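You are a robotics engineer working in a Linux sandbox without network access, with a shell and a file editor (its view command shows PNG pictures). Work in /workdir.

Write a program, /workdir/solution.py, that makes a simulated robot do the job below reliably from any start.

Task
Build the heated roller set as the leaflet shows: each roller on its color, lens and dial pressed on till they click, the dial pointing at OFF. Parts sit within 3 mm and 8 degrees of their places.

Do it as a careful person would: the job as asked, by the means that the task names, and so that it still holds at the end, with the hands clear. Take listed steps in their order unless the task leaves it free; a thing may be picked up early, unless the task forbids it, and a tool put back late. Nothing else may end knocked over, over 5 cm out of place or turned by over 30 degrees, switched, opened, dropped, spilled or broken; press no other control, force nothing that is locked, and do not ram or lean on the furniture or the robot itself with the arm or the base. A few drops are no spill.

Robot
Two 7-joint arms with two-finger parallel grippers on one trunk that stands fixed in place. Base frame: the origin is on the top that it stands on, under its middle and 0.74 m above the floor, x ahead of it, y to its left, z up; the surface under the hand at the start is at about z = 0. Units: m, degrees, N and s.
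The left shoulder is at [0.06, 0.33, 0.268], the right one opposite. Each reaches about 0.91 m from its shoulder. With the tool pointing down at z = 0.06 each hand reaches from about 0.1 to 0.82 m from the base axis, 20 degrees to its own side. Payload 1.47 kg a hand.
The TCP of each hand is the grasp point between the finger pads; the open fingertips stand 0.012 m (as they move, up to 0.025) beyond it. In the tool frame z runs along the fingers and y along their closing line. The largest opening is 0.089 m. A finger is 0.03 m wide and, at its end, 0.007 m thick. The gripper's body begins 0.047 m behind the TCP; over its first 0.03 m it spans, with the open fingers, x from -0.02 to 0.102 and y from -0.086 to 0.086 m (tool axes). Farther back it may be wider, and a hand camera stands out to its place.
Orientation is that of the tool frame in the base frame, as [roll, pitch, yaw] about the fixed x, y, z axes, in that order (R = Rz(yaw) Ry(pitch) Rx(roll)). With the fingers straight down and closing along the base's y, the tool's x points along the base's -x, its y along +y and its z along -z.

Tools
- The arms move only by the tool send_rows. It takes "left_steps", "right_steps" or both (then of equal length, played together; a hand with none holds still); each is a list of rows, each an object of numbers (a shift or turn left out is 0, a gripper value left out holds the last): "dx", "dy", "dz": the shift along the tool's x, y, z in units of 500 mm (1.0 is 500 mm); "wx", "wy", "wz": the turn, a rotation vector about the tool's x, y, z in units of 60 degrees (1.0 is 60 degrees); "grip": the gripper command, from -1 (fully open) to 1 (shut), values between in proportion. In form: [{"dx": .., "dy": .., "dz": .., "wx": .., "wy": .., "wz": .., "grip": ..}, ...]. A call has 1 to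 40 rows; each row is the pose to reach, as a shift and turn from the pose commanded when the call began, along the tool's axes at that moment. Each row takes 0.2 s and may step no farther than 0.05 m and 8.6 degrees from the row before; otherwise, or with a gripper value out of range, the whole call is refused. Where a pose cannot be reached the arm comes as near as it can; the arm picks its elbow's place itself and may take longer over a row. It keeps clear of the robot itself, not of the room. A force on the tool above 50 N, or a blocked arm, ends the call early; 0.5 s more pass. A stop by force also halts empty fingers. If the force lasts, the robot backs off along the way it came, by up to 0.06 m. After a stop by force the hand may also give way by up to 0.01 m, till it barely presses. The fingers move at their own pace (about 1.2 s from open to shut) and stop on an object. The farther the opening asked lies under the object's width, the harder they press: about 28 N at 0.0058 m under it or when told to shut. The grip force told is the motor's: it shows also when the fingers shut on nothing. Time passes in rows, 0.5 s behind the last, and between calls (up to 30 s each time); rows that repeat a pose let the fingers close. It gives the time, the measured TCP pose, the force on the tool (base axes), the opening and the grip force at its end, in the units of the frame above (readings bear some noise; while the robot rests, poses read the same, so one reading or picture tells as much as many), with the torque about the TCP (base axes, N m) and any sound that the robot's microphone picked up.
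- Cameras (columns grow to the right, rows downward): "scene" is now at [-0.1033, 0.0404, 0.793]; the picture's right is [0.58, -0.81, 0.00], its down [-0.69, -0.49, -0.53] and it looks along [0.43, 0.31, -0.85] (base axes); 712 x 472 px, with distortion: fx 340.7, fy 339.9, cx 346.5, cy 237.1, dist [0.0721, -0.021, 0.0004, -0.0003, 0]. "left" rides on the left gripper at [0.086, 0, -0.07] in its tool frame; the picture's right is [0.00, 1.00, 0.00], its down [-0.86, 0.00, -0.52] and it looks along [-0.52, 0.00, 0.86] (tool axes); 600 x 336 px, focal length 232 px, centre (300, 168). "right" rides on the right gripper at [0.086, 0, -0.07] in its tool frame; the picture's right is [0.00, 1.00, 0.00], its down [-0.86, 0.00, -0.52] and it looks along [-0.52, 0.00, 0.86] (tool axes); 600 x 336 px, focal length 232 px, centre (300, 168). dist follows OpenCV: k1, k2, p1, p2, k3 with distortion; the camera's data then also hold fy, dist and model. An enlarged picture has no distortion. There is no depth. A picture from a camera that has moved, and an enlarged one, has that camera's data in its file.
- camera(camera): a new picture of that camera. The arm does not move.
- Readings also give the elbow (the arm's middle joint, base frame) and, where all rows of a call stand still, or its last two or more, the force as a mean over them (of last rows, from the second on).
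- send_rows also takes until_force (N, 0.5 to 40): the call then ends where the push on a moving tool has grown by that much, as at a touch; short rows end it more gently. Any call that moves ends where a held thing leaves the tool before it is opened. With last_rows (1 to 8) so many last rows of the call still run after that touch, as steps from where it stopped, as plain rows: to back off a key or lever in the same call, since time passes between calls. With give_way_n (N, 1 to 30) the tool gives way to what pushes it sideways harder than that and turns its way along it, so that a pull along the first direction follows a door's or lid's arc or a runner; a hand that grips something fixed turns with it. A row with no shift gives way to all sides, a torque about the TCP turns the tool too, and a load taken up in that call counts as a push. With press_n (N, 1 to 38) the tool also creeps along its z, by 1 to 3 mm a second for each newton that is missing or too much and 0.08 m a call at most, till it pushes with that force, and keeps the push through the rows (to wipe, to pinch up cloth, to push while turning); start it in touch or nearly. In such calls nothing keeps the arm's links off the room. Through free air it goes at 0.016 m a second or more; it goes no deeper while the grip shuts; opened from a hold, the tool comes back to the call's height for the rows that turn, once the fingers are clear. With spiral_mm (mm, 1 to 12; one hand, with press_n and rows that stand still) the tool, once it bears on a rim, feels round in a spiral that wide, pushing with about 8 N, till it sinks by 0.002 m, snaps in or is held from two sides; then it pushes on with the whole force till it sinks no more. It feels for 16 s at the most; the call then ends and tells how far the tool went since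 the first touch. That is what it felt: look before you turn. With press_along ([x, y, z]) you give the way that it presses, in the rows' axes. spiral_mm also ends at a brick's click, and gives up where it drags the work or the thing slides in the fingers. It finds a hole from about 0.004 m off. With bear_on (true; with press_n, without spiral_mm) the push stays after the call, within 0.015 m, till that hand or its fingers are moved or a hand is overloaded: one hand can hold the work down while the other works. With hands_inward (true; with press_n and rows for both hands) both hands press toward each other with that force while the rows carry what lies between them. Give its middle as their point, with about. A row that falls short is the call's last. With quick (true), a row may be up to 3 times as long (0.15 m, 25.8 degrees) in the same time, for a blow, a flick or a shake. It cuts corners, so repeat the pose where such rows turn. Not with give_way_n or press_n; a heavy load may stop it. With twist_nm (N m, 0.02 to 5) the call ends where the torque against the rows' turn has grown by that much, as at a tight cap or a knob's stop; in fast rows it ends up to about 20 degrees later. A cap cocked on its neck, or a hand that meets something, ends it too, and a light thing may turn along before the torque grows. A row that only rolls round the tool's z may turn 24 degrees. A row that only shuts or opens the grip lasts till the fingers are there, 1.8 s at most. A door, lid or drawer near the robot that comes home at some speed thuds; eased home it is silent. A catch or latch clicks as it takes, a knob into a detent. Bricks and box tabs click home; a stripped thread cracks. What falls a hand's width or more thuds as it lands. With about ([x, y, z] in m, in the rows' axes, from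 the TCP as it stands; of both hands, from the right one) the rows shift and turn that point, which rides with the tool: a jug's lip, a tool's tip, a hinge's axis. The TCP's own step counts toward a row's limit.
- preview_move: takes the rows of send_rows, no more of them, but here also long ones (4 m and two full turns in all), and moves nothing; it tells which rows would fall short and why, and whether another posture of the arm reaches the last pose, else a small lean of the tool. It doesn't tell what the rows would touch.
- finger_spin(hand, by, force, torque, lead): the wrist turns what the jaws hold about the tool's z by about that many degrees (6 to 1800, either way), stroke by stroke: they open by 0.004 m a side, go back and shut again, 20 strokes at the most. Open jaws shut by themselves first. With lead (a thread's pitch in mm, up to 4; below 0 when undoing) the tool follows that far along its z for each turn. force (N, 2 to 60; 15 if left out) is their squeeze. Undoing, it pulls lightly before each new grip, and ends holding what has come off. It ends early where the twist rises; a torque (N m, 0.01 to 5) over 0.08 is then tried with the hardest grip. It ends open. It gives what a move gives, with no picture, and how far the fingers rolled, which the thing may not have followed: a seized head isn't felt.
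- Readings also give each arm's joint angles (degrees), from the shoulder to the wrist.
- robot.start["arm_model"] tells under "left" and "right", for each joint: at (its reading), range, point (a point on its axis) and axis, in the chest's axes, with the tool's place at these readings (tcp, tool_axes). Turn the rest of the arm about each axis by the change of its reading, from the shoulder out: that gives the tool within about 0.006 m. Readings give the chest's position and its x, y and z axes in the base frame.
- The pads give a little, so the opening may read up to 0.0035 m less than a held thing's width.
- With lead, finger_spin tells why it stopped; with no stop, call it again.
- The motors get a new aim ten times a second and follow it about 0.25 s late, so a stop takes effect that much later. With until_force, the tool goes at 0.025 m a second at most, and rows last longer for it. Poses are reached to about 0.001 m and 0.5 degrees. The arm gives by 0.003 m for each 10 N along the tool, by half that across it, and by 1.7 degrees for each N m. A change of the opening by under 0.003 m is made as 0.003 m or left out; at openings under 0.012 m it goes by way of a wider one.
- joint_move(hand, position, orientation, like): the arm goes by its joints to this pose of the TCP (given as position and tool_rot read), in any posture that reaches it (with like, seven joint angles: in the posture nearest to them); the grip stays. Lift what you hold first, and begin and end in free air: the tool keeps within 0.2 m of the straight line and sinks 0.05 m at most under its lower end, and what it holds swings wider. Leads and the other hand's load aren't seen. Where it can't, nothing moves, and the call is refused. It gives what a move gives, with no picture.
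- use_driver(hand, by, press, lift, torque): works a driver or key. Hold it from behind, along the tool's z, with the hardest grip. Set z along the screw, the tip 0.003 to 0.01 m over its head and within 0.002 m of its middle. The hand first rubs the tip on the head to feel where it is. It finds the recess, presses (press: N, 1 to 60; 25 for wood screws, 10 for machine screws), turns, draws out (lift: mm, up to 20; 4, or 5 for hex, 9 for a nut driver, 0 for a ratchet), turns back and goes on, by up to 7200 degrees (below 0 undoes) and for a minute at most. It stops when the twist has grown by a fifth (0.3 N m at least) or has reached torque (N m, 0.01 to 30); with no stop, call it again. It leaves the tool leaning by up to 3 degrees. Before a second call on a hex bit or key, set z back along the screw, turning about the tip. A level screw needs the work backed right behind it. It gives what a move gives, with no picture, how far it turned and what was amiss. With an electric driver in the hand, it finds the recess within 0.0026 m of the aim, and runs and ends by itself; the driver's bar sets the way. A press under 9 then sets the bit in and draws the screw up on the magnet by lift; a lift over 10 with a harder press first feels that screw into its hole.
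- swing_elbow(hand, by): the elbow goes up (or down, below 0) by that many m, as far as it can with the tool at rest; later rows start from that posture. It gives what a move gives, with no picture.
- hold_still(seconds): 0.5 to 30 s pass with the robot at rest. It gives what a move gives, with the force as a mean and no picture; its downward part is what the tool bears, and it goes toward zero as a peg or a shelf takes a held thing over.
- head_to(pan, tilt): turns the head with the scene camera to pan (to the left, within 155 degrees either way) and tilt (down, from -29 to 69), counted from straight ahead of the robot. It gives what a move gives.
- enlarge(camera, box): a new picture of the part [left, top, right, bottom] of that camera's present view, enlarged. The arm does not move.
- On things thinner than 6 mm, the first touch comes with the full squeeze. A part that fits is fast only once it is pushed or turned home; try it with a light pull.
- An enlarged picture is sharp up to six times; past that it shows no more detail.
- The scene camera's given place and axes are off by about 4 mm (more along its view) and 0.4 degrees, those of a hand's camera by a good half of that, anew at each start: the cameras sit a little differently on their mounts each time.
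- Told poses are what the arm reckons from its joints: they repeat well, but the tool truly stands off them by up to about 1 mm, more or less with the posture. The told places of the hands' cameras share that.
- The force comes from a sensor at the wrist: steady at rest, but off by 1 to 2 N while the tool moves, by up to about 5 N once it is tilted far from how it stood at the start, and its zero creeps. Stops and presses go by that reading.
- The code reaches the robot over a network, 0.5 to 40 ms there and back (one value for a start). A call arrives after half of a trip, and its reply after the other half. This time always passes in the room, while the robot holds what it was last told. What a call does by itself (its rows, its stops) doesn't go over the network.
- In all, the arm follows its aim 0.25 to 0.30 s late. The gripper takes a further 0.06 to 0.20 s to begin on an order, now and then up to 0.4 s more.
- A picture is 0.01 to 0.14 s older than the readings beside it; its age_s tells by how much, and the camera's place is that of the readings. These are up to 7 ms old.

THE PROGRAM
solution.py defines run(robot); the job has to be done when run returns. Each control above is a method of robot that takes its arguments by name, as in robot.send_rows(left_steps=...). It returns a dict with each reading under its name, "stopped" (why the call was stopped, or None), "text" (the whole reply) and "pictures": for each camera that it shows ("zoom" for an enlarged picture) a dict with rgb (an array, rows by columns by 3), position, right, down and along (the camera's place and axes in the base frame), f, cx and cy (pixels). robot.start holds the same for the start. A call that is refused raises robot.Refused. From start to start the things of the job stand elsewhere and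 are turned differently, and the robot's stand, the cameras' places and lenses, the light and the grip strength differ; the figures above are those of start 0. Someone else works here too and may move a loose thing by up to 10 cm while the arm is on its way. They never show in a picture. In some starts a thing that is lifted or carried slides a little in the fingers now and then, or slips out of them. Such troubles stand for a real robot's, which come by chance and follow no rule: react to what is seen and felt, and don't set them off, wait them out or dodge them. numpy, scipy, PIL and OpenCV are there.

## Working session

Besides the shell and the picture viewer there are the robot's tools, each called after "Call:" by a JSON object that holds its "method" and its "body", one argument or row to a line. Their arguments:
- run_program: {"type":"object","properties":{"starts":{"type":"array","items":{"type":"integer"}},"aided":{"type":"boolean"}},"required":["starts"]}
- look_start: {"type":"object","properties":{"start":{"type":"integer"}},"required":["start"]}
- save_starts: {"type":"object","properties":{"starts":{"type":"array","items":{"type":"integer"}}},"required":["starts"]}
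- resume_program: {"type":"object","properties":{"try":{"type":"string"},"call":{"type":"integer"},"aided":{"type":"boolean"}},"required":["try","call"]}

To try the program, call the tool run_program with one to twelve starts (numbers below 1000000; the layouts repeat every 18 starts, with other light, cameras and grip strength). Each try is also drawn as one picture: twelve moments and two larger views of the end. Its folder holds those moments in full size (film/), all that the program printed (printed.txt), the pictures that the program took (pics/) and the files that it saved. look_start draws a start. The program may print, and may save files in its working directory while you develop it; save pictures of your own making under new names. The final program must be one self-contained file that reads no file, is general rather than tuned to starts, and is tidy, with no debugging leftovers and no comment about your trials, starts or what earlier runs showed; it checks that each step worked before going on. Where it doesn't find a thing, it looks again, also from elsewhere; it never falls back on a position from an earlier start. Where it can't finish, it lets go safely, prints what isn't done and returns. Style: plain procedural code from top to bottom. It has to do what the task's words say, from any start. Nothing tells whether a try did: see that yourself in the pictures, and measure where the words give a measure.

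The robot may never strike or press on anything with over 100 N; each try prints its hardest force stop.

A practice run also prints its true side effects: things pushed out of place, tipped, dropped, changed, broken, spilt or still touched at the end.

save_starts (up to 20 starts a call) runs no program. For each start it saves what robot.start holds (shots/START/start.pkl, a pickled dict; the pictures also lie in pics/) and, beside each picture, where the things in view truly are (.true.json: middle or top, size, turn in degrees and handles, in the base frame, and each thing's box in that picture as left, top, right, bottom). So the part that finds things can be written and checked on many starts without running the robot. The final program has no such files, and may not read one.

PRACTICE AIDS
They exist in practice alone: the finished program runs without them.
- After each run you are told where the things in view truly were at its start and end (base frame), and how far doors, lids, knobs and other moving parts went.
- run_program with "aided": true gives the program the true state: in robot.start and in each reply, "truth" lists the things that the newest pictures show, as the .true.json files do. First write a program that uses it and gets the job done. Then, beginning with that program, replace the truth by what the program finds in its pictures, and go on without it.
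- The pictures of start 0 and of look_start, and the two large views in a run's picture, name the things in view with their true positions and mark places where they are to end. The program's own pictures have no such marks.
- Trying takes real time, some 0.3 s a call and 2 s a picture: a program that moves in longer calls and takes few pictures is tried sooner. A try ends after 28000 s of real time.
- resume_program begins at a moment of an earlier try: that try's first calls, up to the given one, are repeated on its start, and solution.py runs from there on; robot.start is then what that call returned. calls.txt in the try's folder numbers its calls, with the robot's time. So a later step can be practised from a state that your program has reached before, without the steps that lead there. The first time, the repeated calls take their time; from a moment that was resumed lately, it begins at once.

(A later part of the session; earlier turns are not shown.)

```bash
cd /workdir && wc -l src/*.py dev/debug.py && cat mk.sh && cat dev/debug.py && cat src/00_head.py src/15_models.py src/20_robot.py
```

```text
   31 src/00_head.py
  121 src/10_geom.py
  180 src/15_models.py
  127 src/20_robot.py
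  237 src/30_move.py
  187 src/40_see.py
  204 src/45_find.py
  268 src/50_look.py
  162 src/60_plan.py
  415 src/70_handle.py
   56 src/90_run.py
   45 dev/debug.py
 2033 total
cat src/*.py dev/debug.py > solution.py; python -m pyflakes solution.py 2>/dev/null; python -c "exec(open('solution.py').read())"


import pickle, time
np.set_printoptions(precision=2, suppress=True, linewidth=200)
def twist(T): return np.r_[T[:3,3]*1e3,Rotation.from_matrix(T[:3,:3]).as_rotvec(degrees=True)]
CALLS=[0]; SHOTS=[]
def log(*a): print('   ',f"[{now.get('t',0):.0f}]",*[round(float(x),4) if isinstance(x,(float,np.floating)) else x for x in a])
def snap(): return dict(now={k:v for k,v in now.items() if k!='robot'},room=dict(room),parts=[dict(p) for p in parts])
_note=note
def note(reply):
    if 't' in reply: now['t']=reply['t']
    if reply.get('stopped'): log('STOP',reply['stopped'].split('; the commanded')[0].replace('the force on the tool changed by as much as was asked','touch'))
    if 'heard' in reply.get('text','') or reply.get('heard'): log('SOUND',repr(reply.get('heard')),[l for l in reply['text'].split('\n') if 'heard' in l])
    return _note(reply)
_mv=make_view
def make_view(shot,T):
    if 'busy hand' in now: SHOTS.append(dict(shot=shot,T=T,**snap()))
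    return _mv(shot,T)
def dump():
    pickle.dump(SHOTS,open('shots.pkl','wb')); log('cpu',time.process_time(),'pictures',len(SHOTS))
def call(name, **a):
    try: r=getattr(now["robot"],name)(**a)
    except now['robot'].Refused as e:
        log('REFUSED',name,np.array(a.get('like',0)),joints(a['hand']) if 'hand' in a else '',str(e)[:400]); raise Refusal(str(e))
    if name=='joint_move':
        note(r); d=np.abs(joints(a['hand'])-a['like']).max()
        if d>4: log('joint_move off',np.array(a['like']),joints(a['hand']))
    return note(r)
ATTEMPTS=8
_print=print
def print(*a): _print(*a,file=LOGF,flush=True)
class _L:
    lines=[]
    def write(self,s): self.lines.append(s)
    def flush(self): pass
LOGF=_L()
_run=run
def run(robot):
    t0=time.time()
    try: _run(robot)
    finally:
        text=''.join(LOGF.lines); open('log.txt','w').write(text)
        for l in text.split('\n'):
            if l and (not l.startswith('    ') or any(w in l for w in ('DROP','moved','cpu'))): _print(l[:170])
        _print('real',round(time.time()-t0))
"""Builds the heated roller set: deck, rollers, dial, lens, pin tub and cover, in the leaflet's order."""

import re
from itertools import pairwise

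import cv2
import numpy as np
from numpy.linalg import inv, norm
from scipy.sparse.csgraph import dijkstra
from scipy.spatial.transform import Rotation

HANDS = ("left", "right")
OTHER = {"left": "right", "right": "left"}

now = {}      # the robot, its newest readings and where its hand cameras sit
room = {}     # fixed obstacles by name, each a list of solids
parts = []    # what is known of each piece of the set


class Trouble(Exception):
    """A step did not work out; the message says what was seen or felt."""


class Refusal(Trouble):
    """The robot refused a call, and nothing moved."""


class GiveUp(Exception):
    """The job cannot be finished."""


# ---------------------------------------------------------------------------
# What the things look like (sizes in this section are in millimetres)
# ---------------------------------------------------------------------------
# A model has convex `pieces`, whose outlines are its edges in a picture, `solids` to keep clear of,
# `marks` (colour, points, their normals), the ways it `rests` on a level top (the usual one first), and the
# `period` of its symmetry.

# Ranges of hue, saturation and brightness, with the table's white as 1.
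COLOURS = {
    "purple": [((250, 282), (0.27, 1), (0.1, 9))], "orange": [((13, 38), (0.38, 1), (0.12, 9))],
    "green": [((110, 150), (0.25, 1), (0.1, 9))], "pink": [((325, 348), (0.3, 1), (0.2, 9))],
    "red": [((349, 372), (0.42, 1), (0.2, 9)), ((349, 372), (0.55, 1), (0.08, 9))],
    "blue": [((203, 229), (0.16, 0.38), (0.22, 0.8))], "lilac": [((231, 320), (0.08, 0.26), (0.36, 1.1))],
    "dark": [((0, 360), (0, 0.16), (0, 0.55)), ((0, 360), (0, 0.3), (0, 0.2))], "pale": [((0, 360), (0, 0.2), (0.66, 9))],
    "grey": [((0, 360), (0, 0.22), (0.2, 9))],
}
ROLLERS = {"large": (17.5, "purple"), "medium": (14.5, "orange"), "small": (11.5, "green")}
POSTS = [(side * 40 * k, side * 28, kind) for side in (1, -1)
         for k, kind in zip(range(-2, 3), ("large", "large", "medium", "small", "small"))]
SMALL = ("dial", "lens")
WIDE = ("deck", "cover")
UP = np.array([0, 0, 1.0])


def mm(values):
    return np.array(values, float) / 1000


def hull(profile, x=0, y=0, stretch=(0, 0)):
    """The corners of a body turned from (radius, height) pairs, drawn out to a rounded box by `stretch`."""
    a = np.radians(np.add.outer((0, 90, 180, 270), np.linspace(0, 90, 11)))
    circle = np.stack([np.cos(a), np.sin(a)], -1)
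    centres = np.sign(circle[:, 5:6]) * stretch + (x, y)
    return mm(np.vstack([np.column_stack([(centres + r * circle).reshape(-1, 2), np.full(a.size, z)]) for r, z in profile]))


def box(half_x, half_y, z, corner=0, y=0):
    return block(mm((-half_x, half_x)), mm((y - half_y, y + half_y)), mm(z), corner / 1000)


def can(radius, z, x=0, y=0):
    return drum(radius / 1000, mm(z), x / 1000, y / 1000)


def spots(xs, ys, z):
    return mm([(x, y, z) for x in xs for y in ys])


def ring(radius, heights, count=8, x=0, y=0):
    a = np.arange(count) * 2 * np.pi / count
    return np.vstack([mm(np.column_stack([x + radius * np.cos(a), y + radius * np.sin(a), z + 0 * a])) for z in heights])


def side_mark(colour, radius, heights):
    points = ring(radius, heights, 12)
    return colour, points, unit(points * (1, 1, 0))


def halo(colour, radius, low, high):
    """Marks just outside a coloured cylinder, one for each end, that count where its outline passes them."""
    outward = unit(ring(1, [0], 12))
    marks = []
    for height, end in ((low, -UP), (high, UP)):
        normals = np.vstack([np.cos(a) * outward + np.sin(a) * end for a in np.radians((0, 40, 80))])
        marks.append(("round " + colour, ring(radius, [height] * 3, 12) + 0.005 * normals, normals))
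    return marks


def model_of(pieces, solids, marks, period, rests=(np.eye(4),), yaws=None, halos=()):
    corners = np.vstack(pieces)
    return {"pieces": pieces, "solids": solids, "marks": marks, "period": period, "rests": rests, "yaws": yaws,
            "halos": list(halos),
            "middle": UP * corners[:, 2].max() / 2, "size": norm(np.ptp(corners, axis=0)) / 2}


def lying(radius, height):
    return shift(z=radius / 1000) @ turn("y", 90) @ shift(z=-height / 2000)


def flipped(height):
    return shift(z=height / 1000) @ turn("x", 180)


def cylinder_rests(radius, height):
    return np.eye(4), lying(radius, height), flipped(height)


def roller_model(r, colour):
    pieces = [hull([(3.55, 62.1)]), hull([(r - 1, 62)]), hull([(r, 57.9), (r, 61), (r - 1, 62)]),
              hull([(r - 0.9, 5.2), (r - 0.9, 57)]), hull([(r - 0.5, 0), (r, 0.5), (r, 4.2)])]
    marks = [side_mark(colour, r - 1.5, (5, 22, 39, 56)), (colour, ring(r - 3, [62]), UP), ("grey", ring(1, [62], 4), UP),
             ("not grey", ring(1, [0], 4), -UP)]
    solids = [can(r - 0.9, (0, 62)), can(r, (0, 4.2)), can(r, (57.9, 62))]
    return model_of(pieces, solids, marks, 0, cylinder_rests(r, 62), halos=halo(colour, r, 0, 62))


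def heater_model():
    posts = [(x, y + 25) for x, y, _ in POSTS]
    pieces = [hull([(12, 42)], stretch=(106, 74)), hull([(0, 42), (0, 48)], y=25, stretch=(106, 52)),
              hull([(17, 42)], -75, -59), hull([(4.4, 42)], 0, -59), hull([(3, 42), (3, 51.4), (2, 52.4)], 70, -59)]
    pieces += [hull([(6, 48), (6, 94.4), (3.5, 100)], x, y) for x, y in posts] + [hull([(3.5, 100)], x, y) for x, y in posts]
    solids = [box(118, 86, (0, 42), 12), box(106, 52, (42, 48), y=25), can(3, (42, 52), 70, -59)]
    marks = [("pale", np.vstack([spots((-106, 106), (-74, -37, 0, 37, 74), 42), spots((-53, 0, 53), (-74, 74), 42)]), UP),
             ("blue", np.vstack([spots((-135, 135), (-50, 0, 50), 20), spots((-80, -30, 30, 80), (-103, 103), 20)]), UP)]
    return model_of(pieces, solids + [can(6, (44, 100), x, y) for x, y in posts], marks, 360)


def deck_model():
    pieces = [hull([(4, 0), (4, 4)], stretch=(101.7, 48)), hull([(1, 4), (1, 25), (0, 26)], stretch=(28.8, 1.9))]
    pieces += [hull([(r, 4.2)], x, y) for x, y, kind in POSTS for r in (7.9, ROLLERS[kind][0] + 1.55)]
    marks = [(colour, np.vstack([ring(r / 2 + 4.7, [4], 4, x, y) for x, y, size in POSTS if size == kind]), UP)
             for kind, (r, colour) in ROLLERS.items()]
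    marks.insert(0, ("dark", spots((-95, -60, 0, 60, 95), (0,), 4), UP))
    return model_of(pieces, [box(106, 52, (0, 4), 4), box(30, 3, (4, 26))], marks, 180)


def cover_model():
    pieces = [hull([(2.2, 81.5), (2.2, 97.2), (1.55, 98.75), (0, 99.4)], stretch=(32.5, 4.45)),
              hull([(2.4, 0), (2.4, 79.1), (1.7, 80.8), (0, 81.5)], stretch=(107.7, 53.6))]
    marks = [("dark", spots((-29, -15, 0, 15, 29), (0,), 92), UP),
             ("lilac", np.vstack([spots((-98, -60, 60, 98), (-42, 0, 42), 81), spots((0,), (-42, 42), 81)]), UP)]
    return model_of(pieces, [box(110, 56, (0, 81.5)), box(35, 6.8, (81, 99.4))], marks, 180)


def dial_model():
    pieces = [hull([(12.9, 17)]), hull([(14, 0), (14, 15.9), (12.9, 17)]), hull([(0, 17.3)], y=7.3, stretch=(1.3, 5.3))]
    marks = [side_mark("dark", 12.5, (8,)), ("dark", ring(9, [17])[np.r_[:1, 4:8]], UP),
             ("pale", spots((0,), (4.5, 7, 9.5), 17), UP), ("not dark", ring(23, [8]), UP)]
    return model_of(pieces, [can(14, (0, 17))], marks, 360, cylinder_rests(14, 17), halos=halo("dark", 14, 0, 17))


def lens_model():
    pieces = [hull([(7, 7), (7, 16.4), (4.7, 18.9), (0, 19.4)]), hull([(3, 0), (4, 0.9), (4, 7)])]
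    marks = [side_mark("red", 5.5, (9, 12, 15)), ("red", ring(2, (2, 4, 6), 4), np.zeros(3)),
             ("not red", np.vstack([ring(8.5, [2]), ring(3, [-5, 25], 4)]), np.zeros(3))]
    return model_of(pieces, [can(7, (7, 19.4)), can(4, (0, 7))], marks, 0, (lying(7, 19.4), np.eye(4)),
                    halos=halo("red", 6, 0, 19))


def tub_model():
    pieces = [hull([(16.55, 28.3), (16.55, 34.4), (16.1, 34.8)]), hull([(14.7, 0), (15.9, 1.2), (15.9, 28.3)])]
    marks = [("pink", ring(13.5, [35]), UP), side_mark("pink", 16, (31.5,)), side_mark("not pink", 16, (4, 20))]
    return model_of(pieces, [can(15.9, (0, 35)), can(16.5, (28.3, 35))], marks, 0, cylinder_rests(16.2, 35),
                    halos=halo("pink", 16.5, 28, 35))


def leaflet_model():
    board = turn("x", 60)
    lines = [((-201, s), (201, s)) for s in (10, 101, 187, 276)] + [((u, 0), (u, 305)) for u in (-210, 210)]
    lines += [((0, 10), (0, 276)), ((-100, 101), (-100, 276)), ((100, 101), (100, 276))]
    pieces = [apply(board, mm([a + (0,), b + (0,)])) for a, b in lines]
    marks = [("pale", spots((-190, -165, -30, 30, 170, 190), (25, 50, 75), 0)),
             ("not pale", np.vstack([spots((65, 100, 135), (50, 72), 0), spots((-120, -100, -80), (52, 70), 0)]))]
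    marks = [(colour, apply(board, points), board[:3, 2]) for colour, points in marks]
    solids = moved(board, [box(210, 152.5, (-40, 0), y=152.5)]) + [box(210, 70, (0, 140), y=150)]
    return model_of(pieces, solids, marks, 360, yaws=np.arange(-114, -65, 3))


def mat_model():
    marks = [(colour, points, UP) for colour, x, y in (("blue", 334, 136), ("not blue", 352, 153))
             for points in (spots(range(-320, 321, 40), (-y, y), 0), *(spots((end,), range(-120, 121, 20), 0) for end in (x, -x)))]
    return model_of([hull([(0, 0)], stretch=(343.5, 144.5))], [], marks, 180, yaws=np.arange(-96, -83, 2))


def peg_model():
    marks = [("pale", ring(1.5, [9], 4), UP), ("blue", ring(13, [4]), UP)]
    return model_of([hull([(5.3, 0), (5.3, 8), (3.8, 10)]), hull([(3.8, 10)])], [can(5.5, (0, 10))], marks, 0)


def holder_model():
    marks = [("pale", spots((-9, 9), (-9, 0, 9), 9), UP), ("not pale", ring(1.5, [8], 4), UP), ("blue", ring(24, [4]), UP)]
    pieces = [hull([(3, 9)], stretch=(10, 10)), hull([(4.6, 9)])]
    return model_of(pieces, [box(13, 13, (0, 9), 3)], marks, 90)


MODELS = {kind: roller_model(r, colour) for kind, (r, colour) in ROLLERS.items()}
MODELS.update(heater=heater_model(), deck=deck_model(), cover=cover_model(), dial=dial_model(), lens=lens_model(),
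              tub=tub_model(), leaflet=leaflet_model(), mat=mat_model(), peg=peg_model(), holder=holder_model())


# ---------------------------------------------------------------------------
# The robot's shape and kinematics
# ---------------------------------------------------------------------------

SIDE = {"left": 1, "right": -1}
SHOULDER = {hand: np.array([0.06, 0.33 * SIDE[hand], 0.268]) for hand in HANDS}
JOINT_LOW = np.array([-175, -116, -175, -3, -175, -95, -175.0])
JOINT_HIGH = np.array([175, 118, 175, 181, 175, 178, 175.0])
JOINT_LEVER = np.array([0.7, 0.7, 0.5, 0.55, 0.25, 0.3, 0.12])
WIDEST = 0.0889

# Joints, tool and links with all joints at zero, measured from the shoulder.
JOINT_POINTS = np.array([[0, 0, 0], [0, 0, 0], [0, 0, 0.293], [0.0525, 0, 0.293], [-0.025, 0, 0.6355],
                         [-0.025, 0, 0.6355], [-0.101, 0, 0.7325]])
TOOL_AT_ZERO = shift(-0.101, 0, 0.8823) @ turn("z", 180)
PEDESTAL = [rod((0, 0, -0.25), (0, 0, -0.1), 0.05), rod((0, 0, -0.1), (0, 0, 0), 0.058), drum(0.065, (-0.268, -0.255))]
LEFT_LINKS = {  # (radius, corner points) for each link; the right arm is its mirror image
    2: (0.048, [(0, 0.015, 0), (0, -0.08, 0), (0, -0.08, 0.115), (0, 0, 0.125), (0, 0, 0.2)]),
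    3: (0.048, [(0, 0, 0.2), (0.0525, -0.005, 0.293), (0.0525, 0.07, 0.293)]),
    4: (0.044, [(0.0525, 0.07, 0.293), (-0.025, 0.07, 0.385), (-0.025, 0, 0.39), (-0.025, 0, 0.46)]),
    5: (0.041, [(-0.025, 0, 0.46), (-0.025, 0, 0.51), (-0.02, 0.03, 0.55), (-0.025, 0.055, 0.6355)]),
    6: (0.042, [(-0.025, 0, 0.6355), (-0.101, 0, 0.63), (-0.101, 0, 0.7)]),
}
LINKS = {hand: {link: [rod(a, b, radius) for a, b in pairwise(np.array(points) * (1, SIDE[hand], 1))]
                for link, (radius, points) in LEFT_LINKS.items()} for hand in HANDS}
LINK_BALLS = {(hand, link): probes(LINKS[hand][link]) for hand in HANDS for link in LEFT_LINKS}
LINK_PACKS = {(hand, link): packed(LINKS[hand][link]) for hand in HANDS for link in LEFT_LINKS}
MAST = [drum(0.047, (0, 0.052)), drum(0.037, (0.05, 0.09)), block((-0.105, 0.075), (-0.028, 0.028), (0.088, 0.114)),
        block((-0.105, -0.03), (-0.042, 0.042), (0.088, 0.114)), rod((0, 0, 0.11), (-0.055, 0, 0.34), 0.024),
        rod((-0.055, 0, 0.34), (-0.14, 0, 0.74), 0.024), rod((-0.12, -0.04, 0.79), (-0.12, 0.04, 0.79), 0.08)]


def fingertip(opening):
    """How far the fingertips stand beyond the TCP at this opening."""
    return np.sqrt(0.055 ** 2 - (opening / 2 - 0.009) ** 2) - 0.031


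def finger_solids(opening):
    tip, solids = fingertip(opening), []
    for side in (1, -1):
        y = side * (opening / 2 + np.array([0, 0.007, 0.0065, 0.012]))
        knuckle = (0, side * (0.041 + 0.4 * opening), tip - 0.076)
        solids += [block((-0.016, 0.016), y[:2], (tip - 0.011, tip)),
                   block((-0.0095, 0.0095), y[[2, 2]], (tip - 0.036, tip - 0.016), skin=0.0065),
                   rod((0, y[3], tip - 0.046), knuckle, 0.013), rod(knuckle, (0, side * 0.04, -0.09), 0.012)]
    return solids


PALM = [block((-0.004, 0.004), (-0.024, 0.024), (-0.125, -0.075), skin=0.03), rod((0, 0, -0.14), (0, 0, -0.165), 0.046),
        rod((0.089, 0, -0.078), (0.095, 0, -0.088), 0.019), rod((0.035, 0, -0.122), (0.09, 0, -0.085), 0.009),
        block((-0.047, -0.04), (-0.009, 0.009), (-0.11, -0.09), skin=0.012)]
PALM_BALLS = probes(PALM)


def link_frames(hand, q):
    """For each posture: the frames of the pedestal (0) and the links (1 to 6), and the tool's pose (7)."""
    q = np.atleast_2d(q)
    frames = [pose(np.tile(SHOULDER[hand], (len(q), 1)))]
    for j, point in enumerate(JOINT_POINTS):
        step = turn("y", q[:, j]) if j % 2 else turn("z", -SIDE[hand] * q[:, j])
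        step[:, :3, 3] = point - step[:, :3, :3] @ point
        frames.append(frames[-1] @ step)
    return frames[:7] + [frames[7] @ TOOL_AT_ZERO]


def postures(hand, tools, rolls=np.arange(-165, 166, 6.0)):
    """Joint angles that reach each tool pose: four for each angle of the last joint, NaN where there are none."""
    sense = -SIDE[hand]
    upper, fore = JOINT_POINTS[3], JOINT_POINTS[4] - JOINT_POINTS[3]
    frame6 = (tools @ inv(TOOL_AT_ZERO))[:, None] @ shift(*JOINT_POINTS[6]) @ turn("z", -sense * rolls)
    wrist = apply(frame6, [JOINT_POINTS[5] - JOINT_POINTS[6]])[..., 0, :] - SHOULDER[hand]
    d = np.einsum("...ji,...j->...i", frame6[..., :3, :3], wrist)
    found = []
    with np.errstate(invalid="ignore"):
        bend = np.arccos((np.sum(d * d, -1) - upper @ upper - fore @ fore) / (2 * norm(upper) * norm(fore)))
        q4 = np.degrees(bend + np.arctan2(upper[0], upper[2]) - np.arctan2(fore[0], fore[2]))
        arm = turn("y", -q4)[..., :3, :3] @ upper + fore
        for branch in (1, -1):
            q6 = np.degrees(branch * np.arccos(arm[..., 2] / np.hypot(d[..., 0], d[..., 2]))
                            - np.arctan2(d[..., 0], d[..., 2]))
            d5 = (turn("y", q6)[..., :3, :3] @ d[..., None])[..., 0] * np.sign(arm[..., :1])
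            q5 = -np.degrees(np.arctan2(d5[..., 1], d5[..., 0]))
            R = frame6 @ turn("y", -q6) @ turn("z", -q5) @ turn("y", -q4)
            for flip in (1, -1):
                q1 = np.degrees(np.arctan2(flip * R[..., 1, 2], flip * R[..., 0, 2]))
                q3 = np.degrees(np.arctan2(flip * R[..., 2, 1], -flip * R[..., 2, 0]))
                found.append(np.stack([sense * q1, flip * lean_of(R), sense * q3, q4, sense * q5, wrap(q6),
                                       rolls + 0 * q4], -1))
    q = np.concatenate(found, 1)
    q[~well_defined(q)] = np.nan
    return q


def wrist_lean(q):
    """How far the line from the shoulder to the wrist leans from the upright (degrees)."""
    wrist = JOINT_POINTS[3] + turn("y", q[..., 3])[..., :3, :3] @ (JOINT_POINTS[4] - JOINT_POINTS[3])
    lift, swivel = np.radians(q[..., 1]), np.radians(q[..., 2])
    height = np.cos(lift) * wrist[..., 2] - np.sin(lift) * np.cos(swivel) * wrist[..., 0]
    return np.degrees(np.arccos(np.clip(height / norm(wrist, axis=-1), -1, 1)))


def well_defined(q):
    """Inside the joints' ranges, off the postures in which two joints line up, and with the wrist bent its usual way."""
    inside = np.all((q > JOINT_LOW + 5) & (q < JOINT_HIGH - 5), -1)
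    return inside & (np.abs(q[..., 1]) > 8) & (q[..., 1] > -70) & (q[..., 5] > 12) & (q[..., 3] > 35) & (wrist_lean(q) > 20)


def arm_solids(hand, q=None):
    """The arm as it stands, or as it would in the posture q."""
    frames = link_frames(hand, joints(hand) if q is None else q)
    T = tool(hand) if q is None else frames[7][0]
    solids = moved(frames[0][0], PEDESTAL) + moved(T, PALM + finger_solids(now[hand + "_opening"]))
    return solids + [solid for link in LEFT_LINKS for solid in moved(frames[link][0], LINKS[hand][link])]


def arm_clearance(hand, q, pack, hand_balls):
    """How far the links stay from the obstacles, and the whole arm from itself; the hand's own room isn't counted."""
    frames = link_frames(hand, q)
    base = packed(moved(pose(SHOULDER[hand]), PEDESTAL))
    around = [clearance(frames[link], LINK_BALLS[hand, link], pack) for link in LEFT_LINKS]
    within = []
    for link, balls, others in ((5, LINK_BALLS[hand, 5], (2,)), (6, LINK_BALLS[hand, 6], (2,)), (7, hand_balls, (2, 3, 4, 5))):
        within.append(clearance(frames[link], balls, base))
        within += [clearance(inv(frames[k]) @ frames[link], balls, LINK_PACKS[hand, k]) + 0.01 * (k == 5) for k in others]
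    return np.minimum(np.min(around, 0) - 0.005, np.min(within, 0) + 0.008)
```

```bash
cd /workdir && cat src/70_handle.py
```

```text
# ---------------------------------------------------------------------------
# Handling parts
# ---------------------------------------------------------------------------

# How high over its seat a part first meets the heater, and how far aside a wide part lets the camera see past it.
ENTRY = {"deck": 0.052, "cover": 0.010, "dial": 0.0104, "lens": 0.007, "tub": 0.010, **dict.fromkeys(ROLLERS, 0.048)}
ASIDE = {"deck": 0.11, "cover": 0.16}
HOME = 0.0042         # a part that is felt lower than this has found its way in
ATTEMPTS = 15


def feel_to(hand, goal, step=0.005, force=6.0):
    """Move toward the goal until something is touched; True if it was."""
    return bool(slide(hand, goal, step, until_force=force)["stopped"])


def look_at_held(part):
    return look(part["hand"], part, middle_of(part["kind"], part["T"]), MODELS[part["kind"]]["size"] + 0.012)


def measure_held(part, views):
    """Measure how the part sits in the fingers: as it was taken, else slid down, else turned. True if it was seen.
    The picture hardly tells how far off a small or clear part is, or how a lens leans that is held by its head."""
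    kind, T = part["kind"], tool(part["hand"])
    pads = T @ shift(z=fingertip(part["width"]) - 0.008) @ turn("x", 90)
    eye, up = (inv(pads) @ views[0]["T"])[:2, 3], pads[2, :2]
    as_seen, as_hung = (pads @ turn("z", np.degrees(np.arctan2(-x, y))) for x, y in (eye, up))
    deep, loose = kind not in SMALL + ("cover",), not (kind == "lens" and part["width"] > 0.01)
    lean = 4 if kind == "dial" else 0.5 if loose else 0.1
    spread = (0.003, 0.002 if deep else 0.0001, 0.0005, lean, lean, 4 if loose else 0.1)
    fits = []
    for frame, span in ((as_seen, (0.002, 0.002 * deep, 4 * loose)), (as_hung, (0.004 * deep, 0.012, 12 * loose)),
                        (as_seen, (0.02, 0.02 * deep, 70 * loose))):
        fits.append(fit(kind, part["T"], about(views, part), frame, span, spread, as_seen))
        log("held", part["name"], twist(inv(part["T"]) @ fits[-1][0]), fits[-1][1])
        if fits[-1][1] > 0.6:
            break
    found, support = max(zip(fits, (1, 0.85, 0.7)), key=lambda pair: pair[0][1] * pair[1])[0]
    if support > 0.25:
        found = right_way_round(kind, found, views) if support > 0.5 else found
        part.update(T=found, in_hand=inv(T) @ found)
    return support > 0.25


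def measure_heater(views):
    """Measure the heater anew; it must still be about where it was."""
    heater, before = parts[0], parts[0]["T"]
    T, support = fit_resting("heater", before, about(views, heater), 0.005)
    log("heater", twist(inv(before) @ T), support)
    if support < 0.25:
        lose(heater)
        raise Trouble("the heater is not where it was")
    heater["T"] = T
    note({})


def close_in(part, plan):
    """From the hover posture, look twice on the way to the part. Gives its pose, or None if the plan doesn't fit."""
    hand, kind, back, giver = plan["hand"], part["kind"], plan["back"], part["hand"]
    for stop, reach_m in ((NEAR / HOVER, 0.008), (0.9 * NEAR / HOVER, 0.003)):
        views = look(hand, part, middle_of(kind, part["T"]) if kind in SMALL else None, 0.025)
        if giver:
            pads = tool(giver) @ shift(z=0.016) @ turn("x", 90)
            T, support = fit(kind, part["T"], views, pads, (reach_m / 2, reach_m / 2, 6), (0.002, 0.002, 0.002, 1, 1, 4))
            log("offered", twist(inv(part["T"]) @ T), support)
            if support < 0.3:
                return None
            part.update(T=T, in_hand=inv(tool(giver)) @ T)
        else:
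            sight(part, views, reach_m)
            keep_track(views[:1])
            if lost_parts():
                return None
        T = nearest_twin(kind, part["T"], plan["T"])
        distance, angle = gap(T, plan["T"])
        way = pose(np.outer((0, 0.1, 0.3), back)) @ T @ plan["G"]
        if distance > 0.015 or angle > 15 or clearance(way, open_hand(plan["width"]), packed(things([part]))).min() < 0.0005:
            log("unfit", distance, angle)
            return None
        slide(hand, pose(stop * back) @ T @ plan["G"], 0.015)
    return T


def grasp(part, plan):
    """Take the part from the table or from the other hand. False if it is not where the plan had it."""
    hand, width, giver = plan["hand"], plan["width"], part["hand"]
    now[hand + " way out"] = unit(plan["back"])
    T = close_in(part, plan)
    if T is None:
        return False
    goal = T @ plan["G"]
    feel_to(hand, goal, 0.004)
    if gap(tool(hand), goal)[0] > 0.0025:
        now["failed grips"].append(goal)
        raise Trouble(f"the fingers were stopped on their way to the {part['name']}")
    set_opening(hand, 0)
    log("closed", now[hand + "_opening"], width, now[hand + "_force"])
    if not width - 0.0055 < now[hand + "_opening"] < width + 0.003:
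        now["failed grips"].append(goal)
        set_opening(hand, width + PLAY)
        raise Trouble(f"the fingers did not close on the {part['name']} as they should")
    if giver:
        set_opening(giver, part["width"] + PLAY)
    in_hand = inv(tool(hand)) @ T
    in_hand[1, 3] = inv(plan["G"])[1, 3]
    part.update(hand=hand, width=width, in_hand=in_hand, misses=0)
    now["busy hand"] = hand
    return True


def take(part, plan):
    """Take the part by this plan, and lift it."""
    hand = plan["hand"]
    set_opening(hand, plan["width"] + PLAY)
    go(hand, plan["q"])
    if not grasp(part, plan):
        raise Trouble(f"things round the {part['name']} are not as they were")
    hover = pose(plan["back"]) @ tool(hand)
    if feel_to(hand, pose(0.25 * plan["back"]) @ tool(hand), 0.005, 12):
        release(part)
        raise Trouble(f"the {part['name']} does not come free")
    slide(hand, hover)


def make_room(part):
    """Move the nearest loose neighbour of a part that neither hand can get at."""
    def distance(other):
        return norm(middle_of(other["kind"], other["T"]) - middle_of(part["kind"], part["T"])) - MODELS[other["kind"]]["size"]

    for other in sorted(loose_parts(), key=distance):
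        kind = other["kind"]
        if other is not part and distance(other) < MODELS[part["kind"]]["size"] + 0.05:
            plan = cheapest(other, twins(kind, other["T"]), seating_grips(kind) + lifting_grips(kind))
            if plan:
                take(other, plan)
                return set_down(other)
    raise Trouble(f"neither hand can get at the {part['name']}")


def pick(part):
    """Lift the part, or one like it that has fallen or is easier to get at."""
    alike = [other for other in parts if other["kind"] == part["kind"] and not other["seated"]]
    fallen = list(filter(has_fallen, alike))[:1]
    for other in fallen or alike * (part["kind"] in SMALL):
        inspect(other)
        find_all()
    plan = plan_pick(fallen, part) or plan_pick(alike, part)
    if not plan:
        return make_room(part)
    part["T"], plan["part"]["T"] = plan["part"]["T"], part["T"]
    log("plan", part["name"], plan["hand"], plan["toll"], round(plan["price"]), plan["q"].round(), twist(plan["G"]))
    take(part, plan)


def present_grip(part):
    return {"G": inv(part["in_hand"])[None], "width": part["width"], "price": np.zeros(1)}


def plan_meeting(part):
    """The giver's posture and the taker's plan for passing the held part to the other hand, or None."""
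    giver, taker = part["hand"], OTHER[part["hand"]]
    family = receiving_grips(part, taker, inv(part["in_hand"]), part["width"])
    if not family:
        return None
    x, y, heading, lean, spin = grid((0.3, 0.38), (-0.06, 0.08), SIDE[taker] * np.array([65, 90, 115]), (45, 70), ROUND[::3])
    poses = flat_pose(x, y, 0.25, heading) @ turn("y", lean) @ turn("z", spin)
    price, q = reach(giver, poses @ inv(part["in_hand"]), (0, 0, 0), hand_balls(giver), part, margin=0.02)
    options = []
    for k in np.argsort(price)[:12]:
        if price[k] < np.inf:
            plan = cheapest(part, poses[k][None], [family], hands=[taker], slanted=True, other=arm_solids(giver, q[k]))
            options += [(price[k] + plan["price"], q[k], plan)] if plan else []
    return min(options, key=lambda option: option[0])[1:] if options else None


def hand_over(part, posture, plan):
    """Pass the part to the other hand, which takes it from its top."""
    giver, taker = part["hand"], plan["hand"]
    log("meeting", plan["price"], posture.round(), plan["q"].round())
    go(giver, posture)
    measure_held(part, look_at_held(part))
    set_opening(taker, plan["width"] + PLAY)
    travel(taker, plan["q"])
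    try:
        if not grasp(part, plan):
            raise Trouble(f"the {part['name']} was not offered as expected")
    except Trouble:
        slide(taker, link_frames(taker, plan["q"])[7][0])
        raise
    set_back = tool(giver) @ shift(z=-0.07)
    slide(giver, tool(giver) @ shift(z=-0.02), 0.007)
    slide(giver, set_back)
    slide(taker, pose(plan["back"] / 2) @ tool(taker))


def release(part, rise=HOVER):
    """Open the fingers and lift the hand clear."""
    hand = part["hand"]
    part["hand"] = None
    set_opening(hand, part["width"] + 0.8 * PLAY)
    slide(hand, shift(z=0.02) @ tool(hand), 0.008)
    slide(hand, shift(z=rise - 0.02) @ tool(hand))


def spare_places(part):
    """Free spots, best first: for a wide part on the mat's rails, else on the bare table before and behind the mat."""
    size = MODELS[part["kind"]]["size"]
    if part["kind"] in WIDE:
        places = now["mat"] @ shift(*grid(np.arange(-0.28, 0, 0.02), around(0.1, 0.02), [0]))
        merit = np.minimum(norm(places[:, :2, 3] - SHOULDER["left"][:2], axis=1), 0.28)
    else:
        places = now["mat"] @ shift(*grid(np.arange(-0.1, 0.35, 0.02), (-0.21, -0.19, 0.19, 0.21, 0.23), [0]))
        places = places[places[:, 0, 3] > 0.12]
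        merit = -0.08 * norm(places[:, :2, 3] - (0.36, 0.0), axis=1)
    pedestals = [solid for hand in HANDS for solid in moved(pose(SHOULDER[hand]), PEDESTAL)]
    merit += clearance(places, np.array([[0, 0, 0.01, 0]]), packed(things([part]) + pedestals), max(size, 0.09))
    return places[np.argsort(-merit)]


def set_down(part):
    """Put the held part on a spot where the hands get at it well."""
    hand, model = part["hand"], MODELS[part["kind"]]
    up = -inv(part["in_hand"])[:3, 2]
    rest = max(model["rests"], key=lambda rest: rest[2, 2] * up[2] + np.hypot(*rest[2, :2]) * np.hypot(*up[:2]))
    if abs(rest[2, 2]) < 0.7:
        rest = rest @ turn("z", 180 - np.degrees(np.arctan2(up[1], up[0])))
    places = spare_places(part)
    for some in (places[:6:2], places[6:60:6]):
        poses = (some[:, None] @ flat_pose(0, 0, 0.004, ROUND) @ rest).reshape(-1, 4, 4)
        poses = poses[clearance(poses, probes(model["solids"]), packed(things([part]))) > 0.008]
        price, T, q = best_way(hand, part, poses, present_grip(part)) if len(poses) else ([np.inf], 0, 0)
        if price[0] < np.inf:
            break
    else:
        raise Trouble(f"no place was found to set the {part['name']} down")
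    log("set down", part["name"], twist(T[0]))
    go(hand, q[0])
    seen = measure_held(part, look_at_held(part))
    goal = link_frames(hand, q[0])[7][0]
    goal[2, 3] += T[0][2, 3] - part["T"][2, 3] if seen else -HOVER
    slide(hand, shift(z=0.014 if seen else 0.05) @ goal, 0.015)
    feel_to(hand, shift(z=-0.009) @ goal, 0.0015, 4)
    placed = shift(*(middle_of(part["kind"], part["T"]) - middle_of(part["kind"], T[0]))[:2], -0.004) @ T[0]
    release(part)
    part.update(T=placed, moves=part["moves"] + 1)


def put_down_here(part):
    """Lower the held part onto whatever is under it, and let go."""
    feel_to(part["hand"], shift(z=-part["T"][2, 3] - 0.02) @ tool(part["hand"]))
    release(part)


def height_over_seat(part):
    return (inv(seat_of(part)) @ part["T"])[2, 3]


def over_seat(part, height):
    """The tool's pose that holds the part this high over its seat."""
    return nearest_twin(part["kind"], seat_of(part), part["T"]) @ shift(z=height) @ inv(part["in_hand"])


def plan_seating(part):
    """The posture in which to hover with the held part over its seat, or None."""
    price, _, q = best_way(part["hand"], part, twins(part["kind"], seat_of(part)), present_grip(part), margin=0.0002)
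    return q[0] if price[0] < np.inf else None


def look_past(part, posture):
    """A wide part hides the heater under it, so step aside from the posture over its seat to measure the heater."""
    hand = part["hand"]
    aside, rise = grid(ASIDE[part["kind"]] * np.array([-1, -0.8, -1.2, 1, 0.8, 1.2]), (0, 0.04, 0.08))
    tools = pose(np.outer(aside, parts[0]["T"][:3, 1]) + np.outer(rise, UP)) @ tool(hand)
    price, q = reach(hand, tools, (0, 0, 0), hand_balls(hand), part, margin=0.015)
    price[~(np.abs(q - posture).max(1) < 75)] = np.inf
    if price.min() < 600:
        travel(hand, q[np.argmin(price + 3000 * rise - 2000 * np.minimum(np.abs(aside), ASIDE[part["kind"]]))])
        views = look(hand, part)
        measure_held(part, views)
        measure_heater(views)
        again = plan_seating(part)
        travel(hand, posture if again is None else again)


def line_up(part):
    """Bring the held part by sight to just over where it meets the heater."""
    hand, kind, entry = part["hand"], part["kind"], ENTRY[part["kind"]]
    for height, close in ((entry + 0.009, kind in SMALL), (entry + 0.005, kind not in WIDE)):
        aim = apply(part["T"], [(0, 0, 0.01 if kind in SMALL else 0)])[0]
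        views = look(hand, part, aim if close else None, 0.03 if kind == "lens" else 0.04)
        if not measure_held(part, views):
            raise Trouble(f"the {part['name']} cannot be made out in the fingers")
        if kind not in WIDE:
            measure_heater(views)
        goal = over_seat(part, height)
        if gap(goal, tool(hand))[1] > 6:
            raise Trouble(f"the {part['name']} has turned in the fingers")
        slide(hand, shift(z=max(0, tool(hand)[2, 3] - goal[2, 3])) @ goal)
        slide(hand, goal, 0.015)


def press(hand, force, **options):
    """Push straight down with this force."""
    reply = call("send_rows", **{hand + "_steps": [{"dz": 0.0}] * 8}, press_n=force, press_along=(-tool(hand)[2, :3]).tolist(), **options)
    log("press", force, options, tool(hand)[2, 3], now["clicked"], now[hand + "_force"], now[hand + "_torque"])
    check_hold(hand, reply)


def lower(part):
    """Lower the lined-up part by feel until it has found its way in."""
    hand, kind = part["hand"], part["kind"]
    for height, step in ((ENTRY[kind] - 0.008, 0.0015), (0.004, 0.005), (-0.006, 0.001)):
        if height < height_over_seat(part) - 0.002 and feel_to(hand, over_seat(part, height), step, 5):
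            break
    log("lowered", height_over_seat(part), now[hand + "_force"], now[hand + "_torque"])
    if height_over_seat(part) > HOME and kind not in WIDE:
        press(hand, 9, give_way_n=2)
    if HOME < height_over_seat(part) < ENTRY[kind] + 0.005 and (kind in SMALL + ("cover",) or part["misses"]):
        press(hand, 10, spiral_mm=5)
    if height_over_seat(part) > HOME + 0.001 * (kind in SMALL):
        raise Trouble(f"the {part['name']} stopped {height_over_seat(part) * 1000:.0f} mm over its seat")


def push_home(part, hand):
    """Press on the top of the dial or the lens with the shut fingertips until it clicks."""
    set_opening(hand, 0)
    T = tool(hand)
    lowest_tip = apply(T, [(0.011 * np.clip(-20 * T[2, 0], -1, 1), 0, fingertip(0))])
    top = apply(seat_of(part), [2 * MODELS[part["kind"]]["middle"]])
    goal = pose((top - lowest_tip)[0]) @ T
    slide(hand, shift(z=max(0.008, T[2, 3] - goal[2, 3])) @ goal)
    slide(hand, shift(z=0.007) @ goal)
    if feel_to(hand, shift(z=-0.003) @ goal, 0.0015, 4):
        log("touched", (tool(hand) - goal)[2, 3])
        for force in (16, 24, 34):
            if not now["clicked"]:
                press(hand, force, give_way_n=2)
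        press(hand, 3, give_way_n=2)
    slide(hand, shift(z=0.015) @ tool(hand), 0.008)
    part["fast"] = now["clicked"]


def seat(part, posture):
    """Put the held part on its seat, let go, and see that it sits there."""
    hand, kind = part["hand"], part["kind"]
    part["due"], now["clicked"] = True, False
    go(hand, posture)
    if kind in WIDE:
        look_past(part, posture)
    line_up(part)
    lower(part)
    over = shift(z=HOVER) @ tool(hand)
    release(part, 0.025 if kind in SMALL else HOVER)
    if kind in SMALL:
        push_home(part, hand)
        slide(hand, over)
        set_opening(hand, part["width"] + PLAY)
    views = look(hand, part, middle_of(kind, seat_of(part)) if kind in SMALL else None)
    part["seated"] = True
    note({})
    measure_heater(views)
    if kind in SMALL and not part["fast"] or seen_on_seat(part, views) is None:
        part["seated"] = False
        lose(part)
        raise Trouble(f"the {part['name']} is not seen on its seat")


def deliver(part):
    """Seat the held part if its grip allows; else pass it to the other hand, or set it down to grip it anew."""
    posture = plan_seating(part) if part["misses"] < 4 else None
    if posture is not None:
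        return seat(part, posture)
    meeting = part["misses"] < 4 and measure_held(part, look_at_held(part)) and plan_meeting(part)
    if meeting:
        return hand_over(part, *meeting)
    set_down(part)


def withdraw():
    """After trouble, lift any low hand back the way it came."""
    for hand in HANDS:
        lowest = apply(tool(hand), hand_balls(hand)[:, :3])[:, 2].min()
        if lowest < 0.125:
            try:
                slide(hand, pose(min(0.13 - lowest, HOVER) * now[hand + " way out"]) @ tool(hand), 0.01)
            except Trouble as trouble:
                print(trouble)


def forget_failures():
    now.update({"failed grips": [], "left dead ends": [], "right dead ends": []})


def install(part):
    """Do all that it takes to get one part onto its seat."""
    forget_failures()
    for _ in range(ATTEMPTS):
        try:
            for other in parts:
                if other["hand"] and other is not part:
                    set_down(other)
            find_all()
            if not (part["hand"] or part["seated"]):
                pick(part)
            while part["hand"]:
                deliver(part)
            if part["seated"]:
                return
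        except Trouble as trouble:
            print(trouble)
            part["misses"] += 1
            withdraw()
    raise GiveUp(f"the {part['name']} could not be seated")
```

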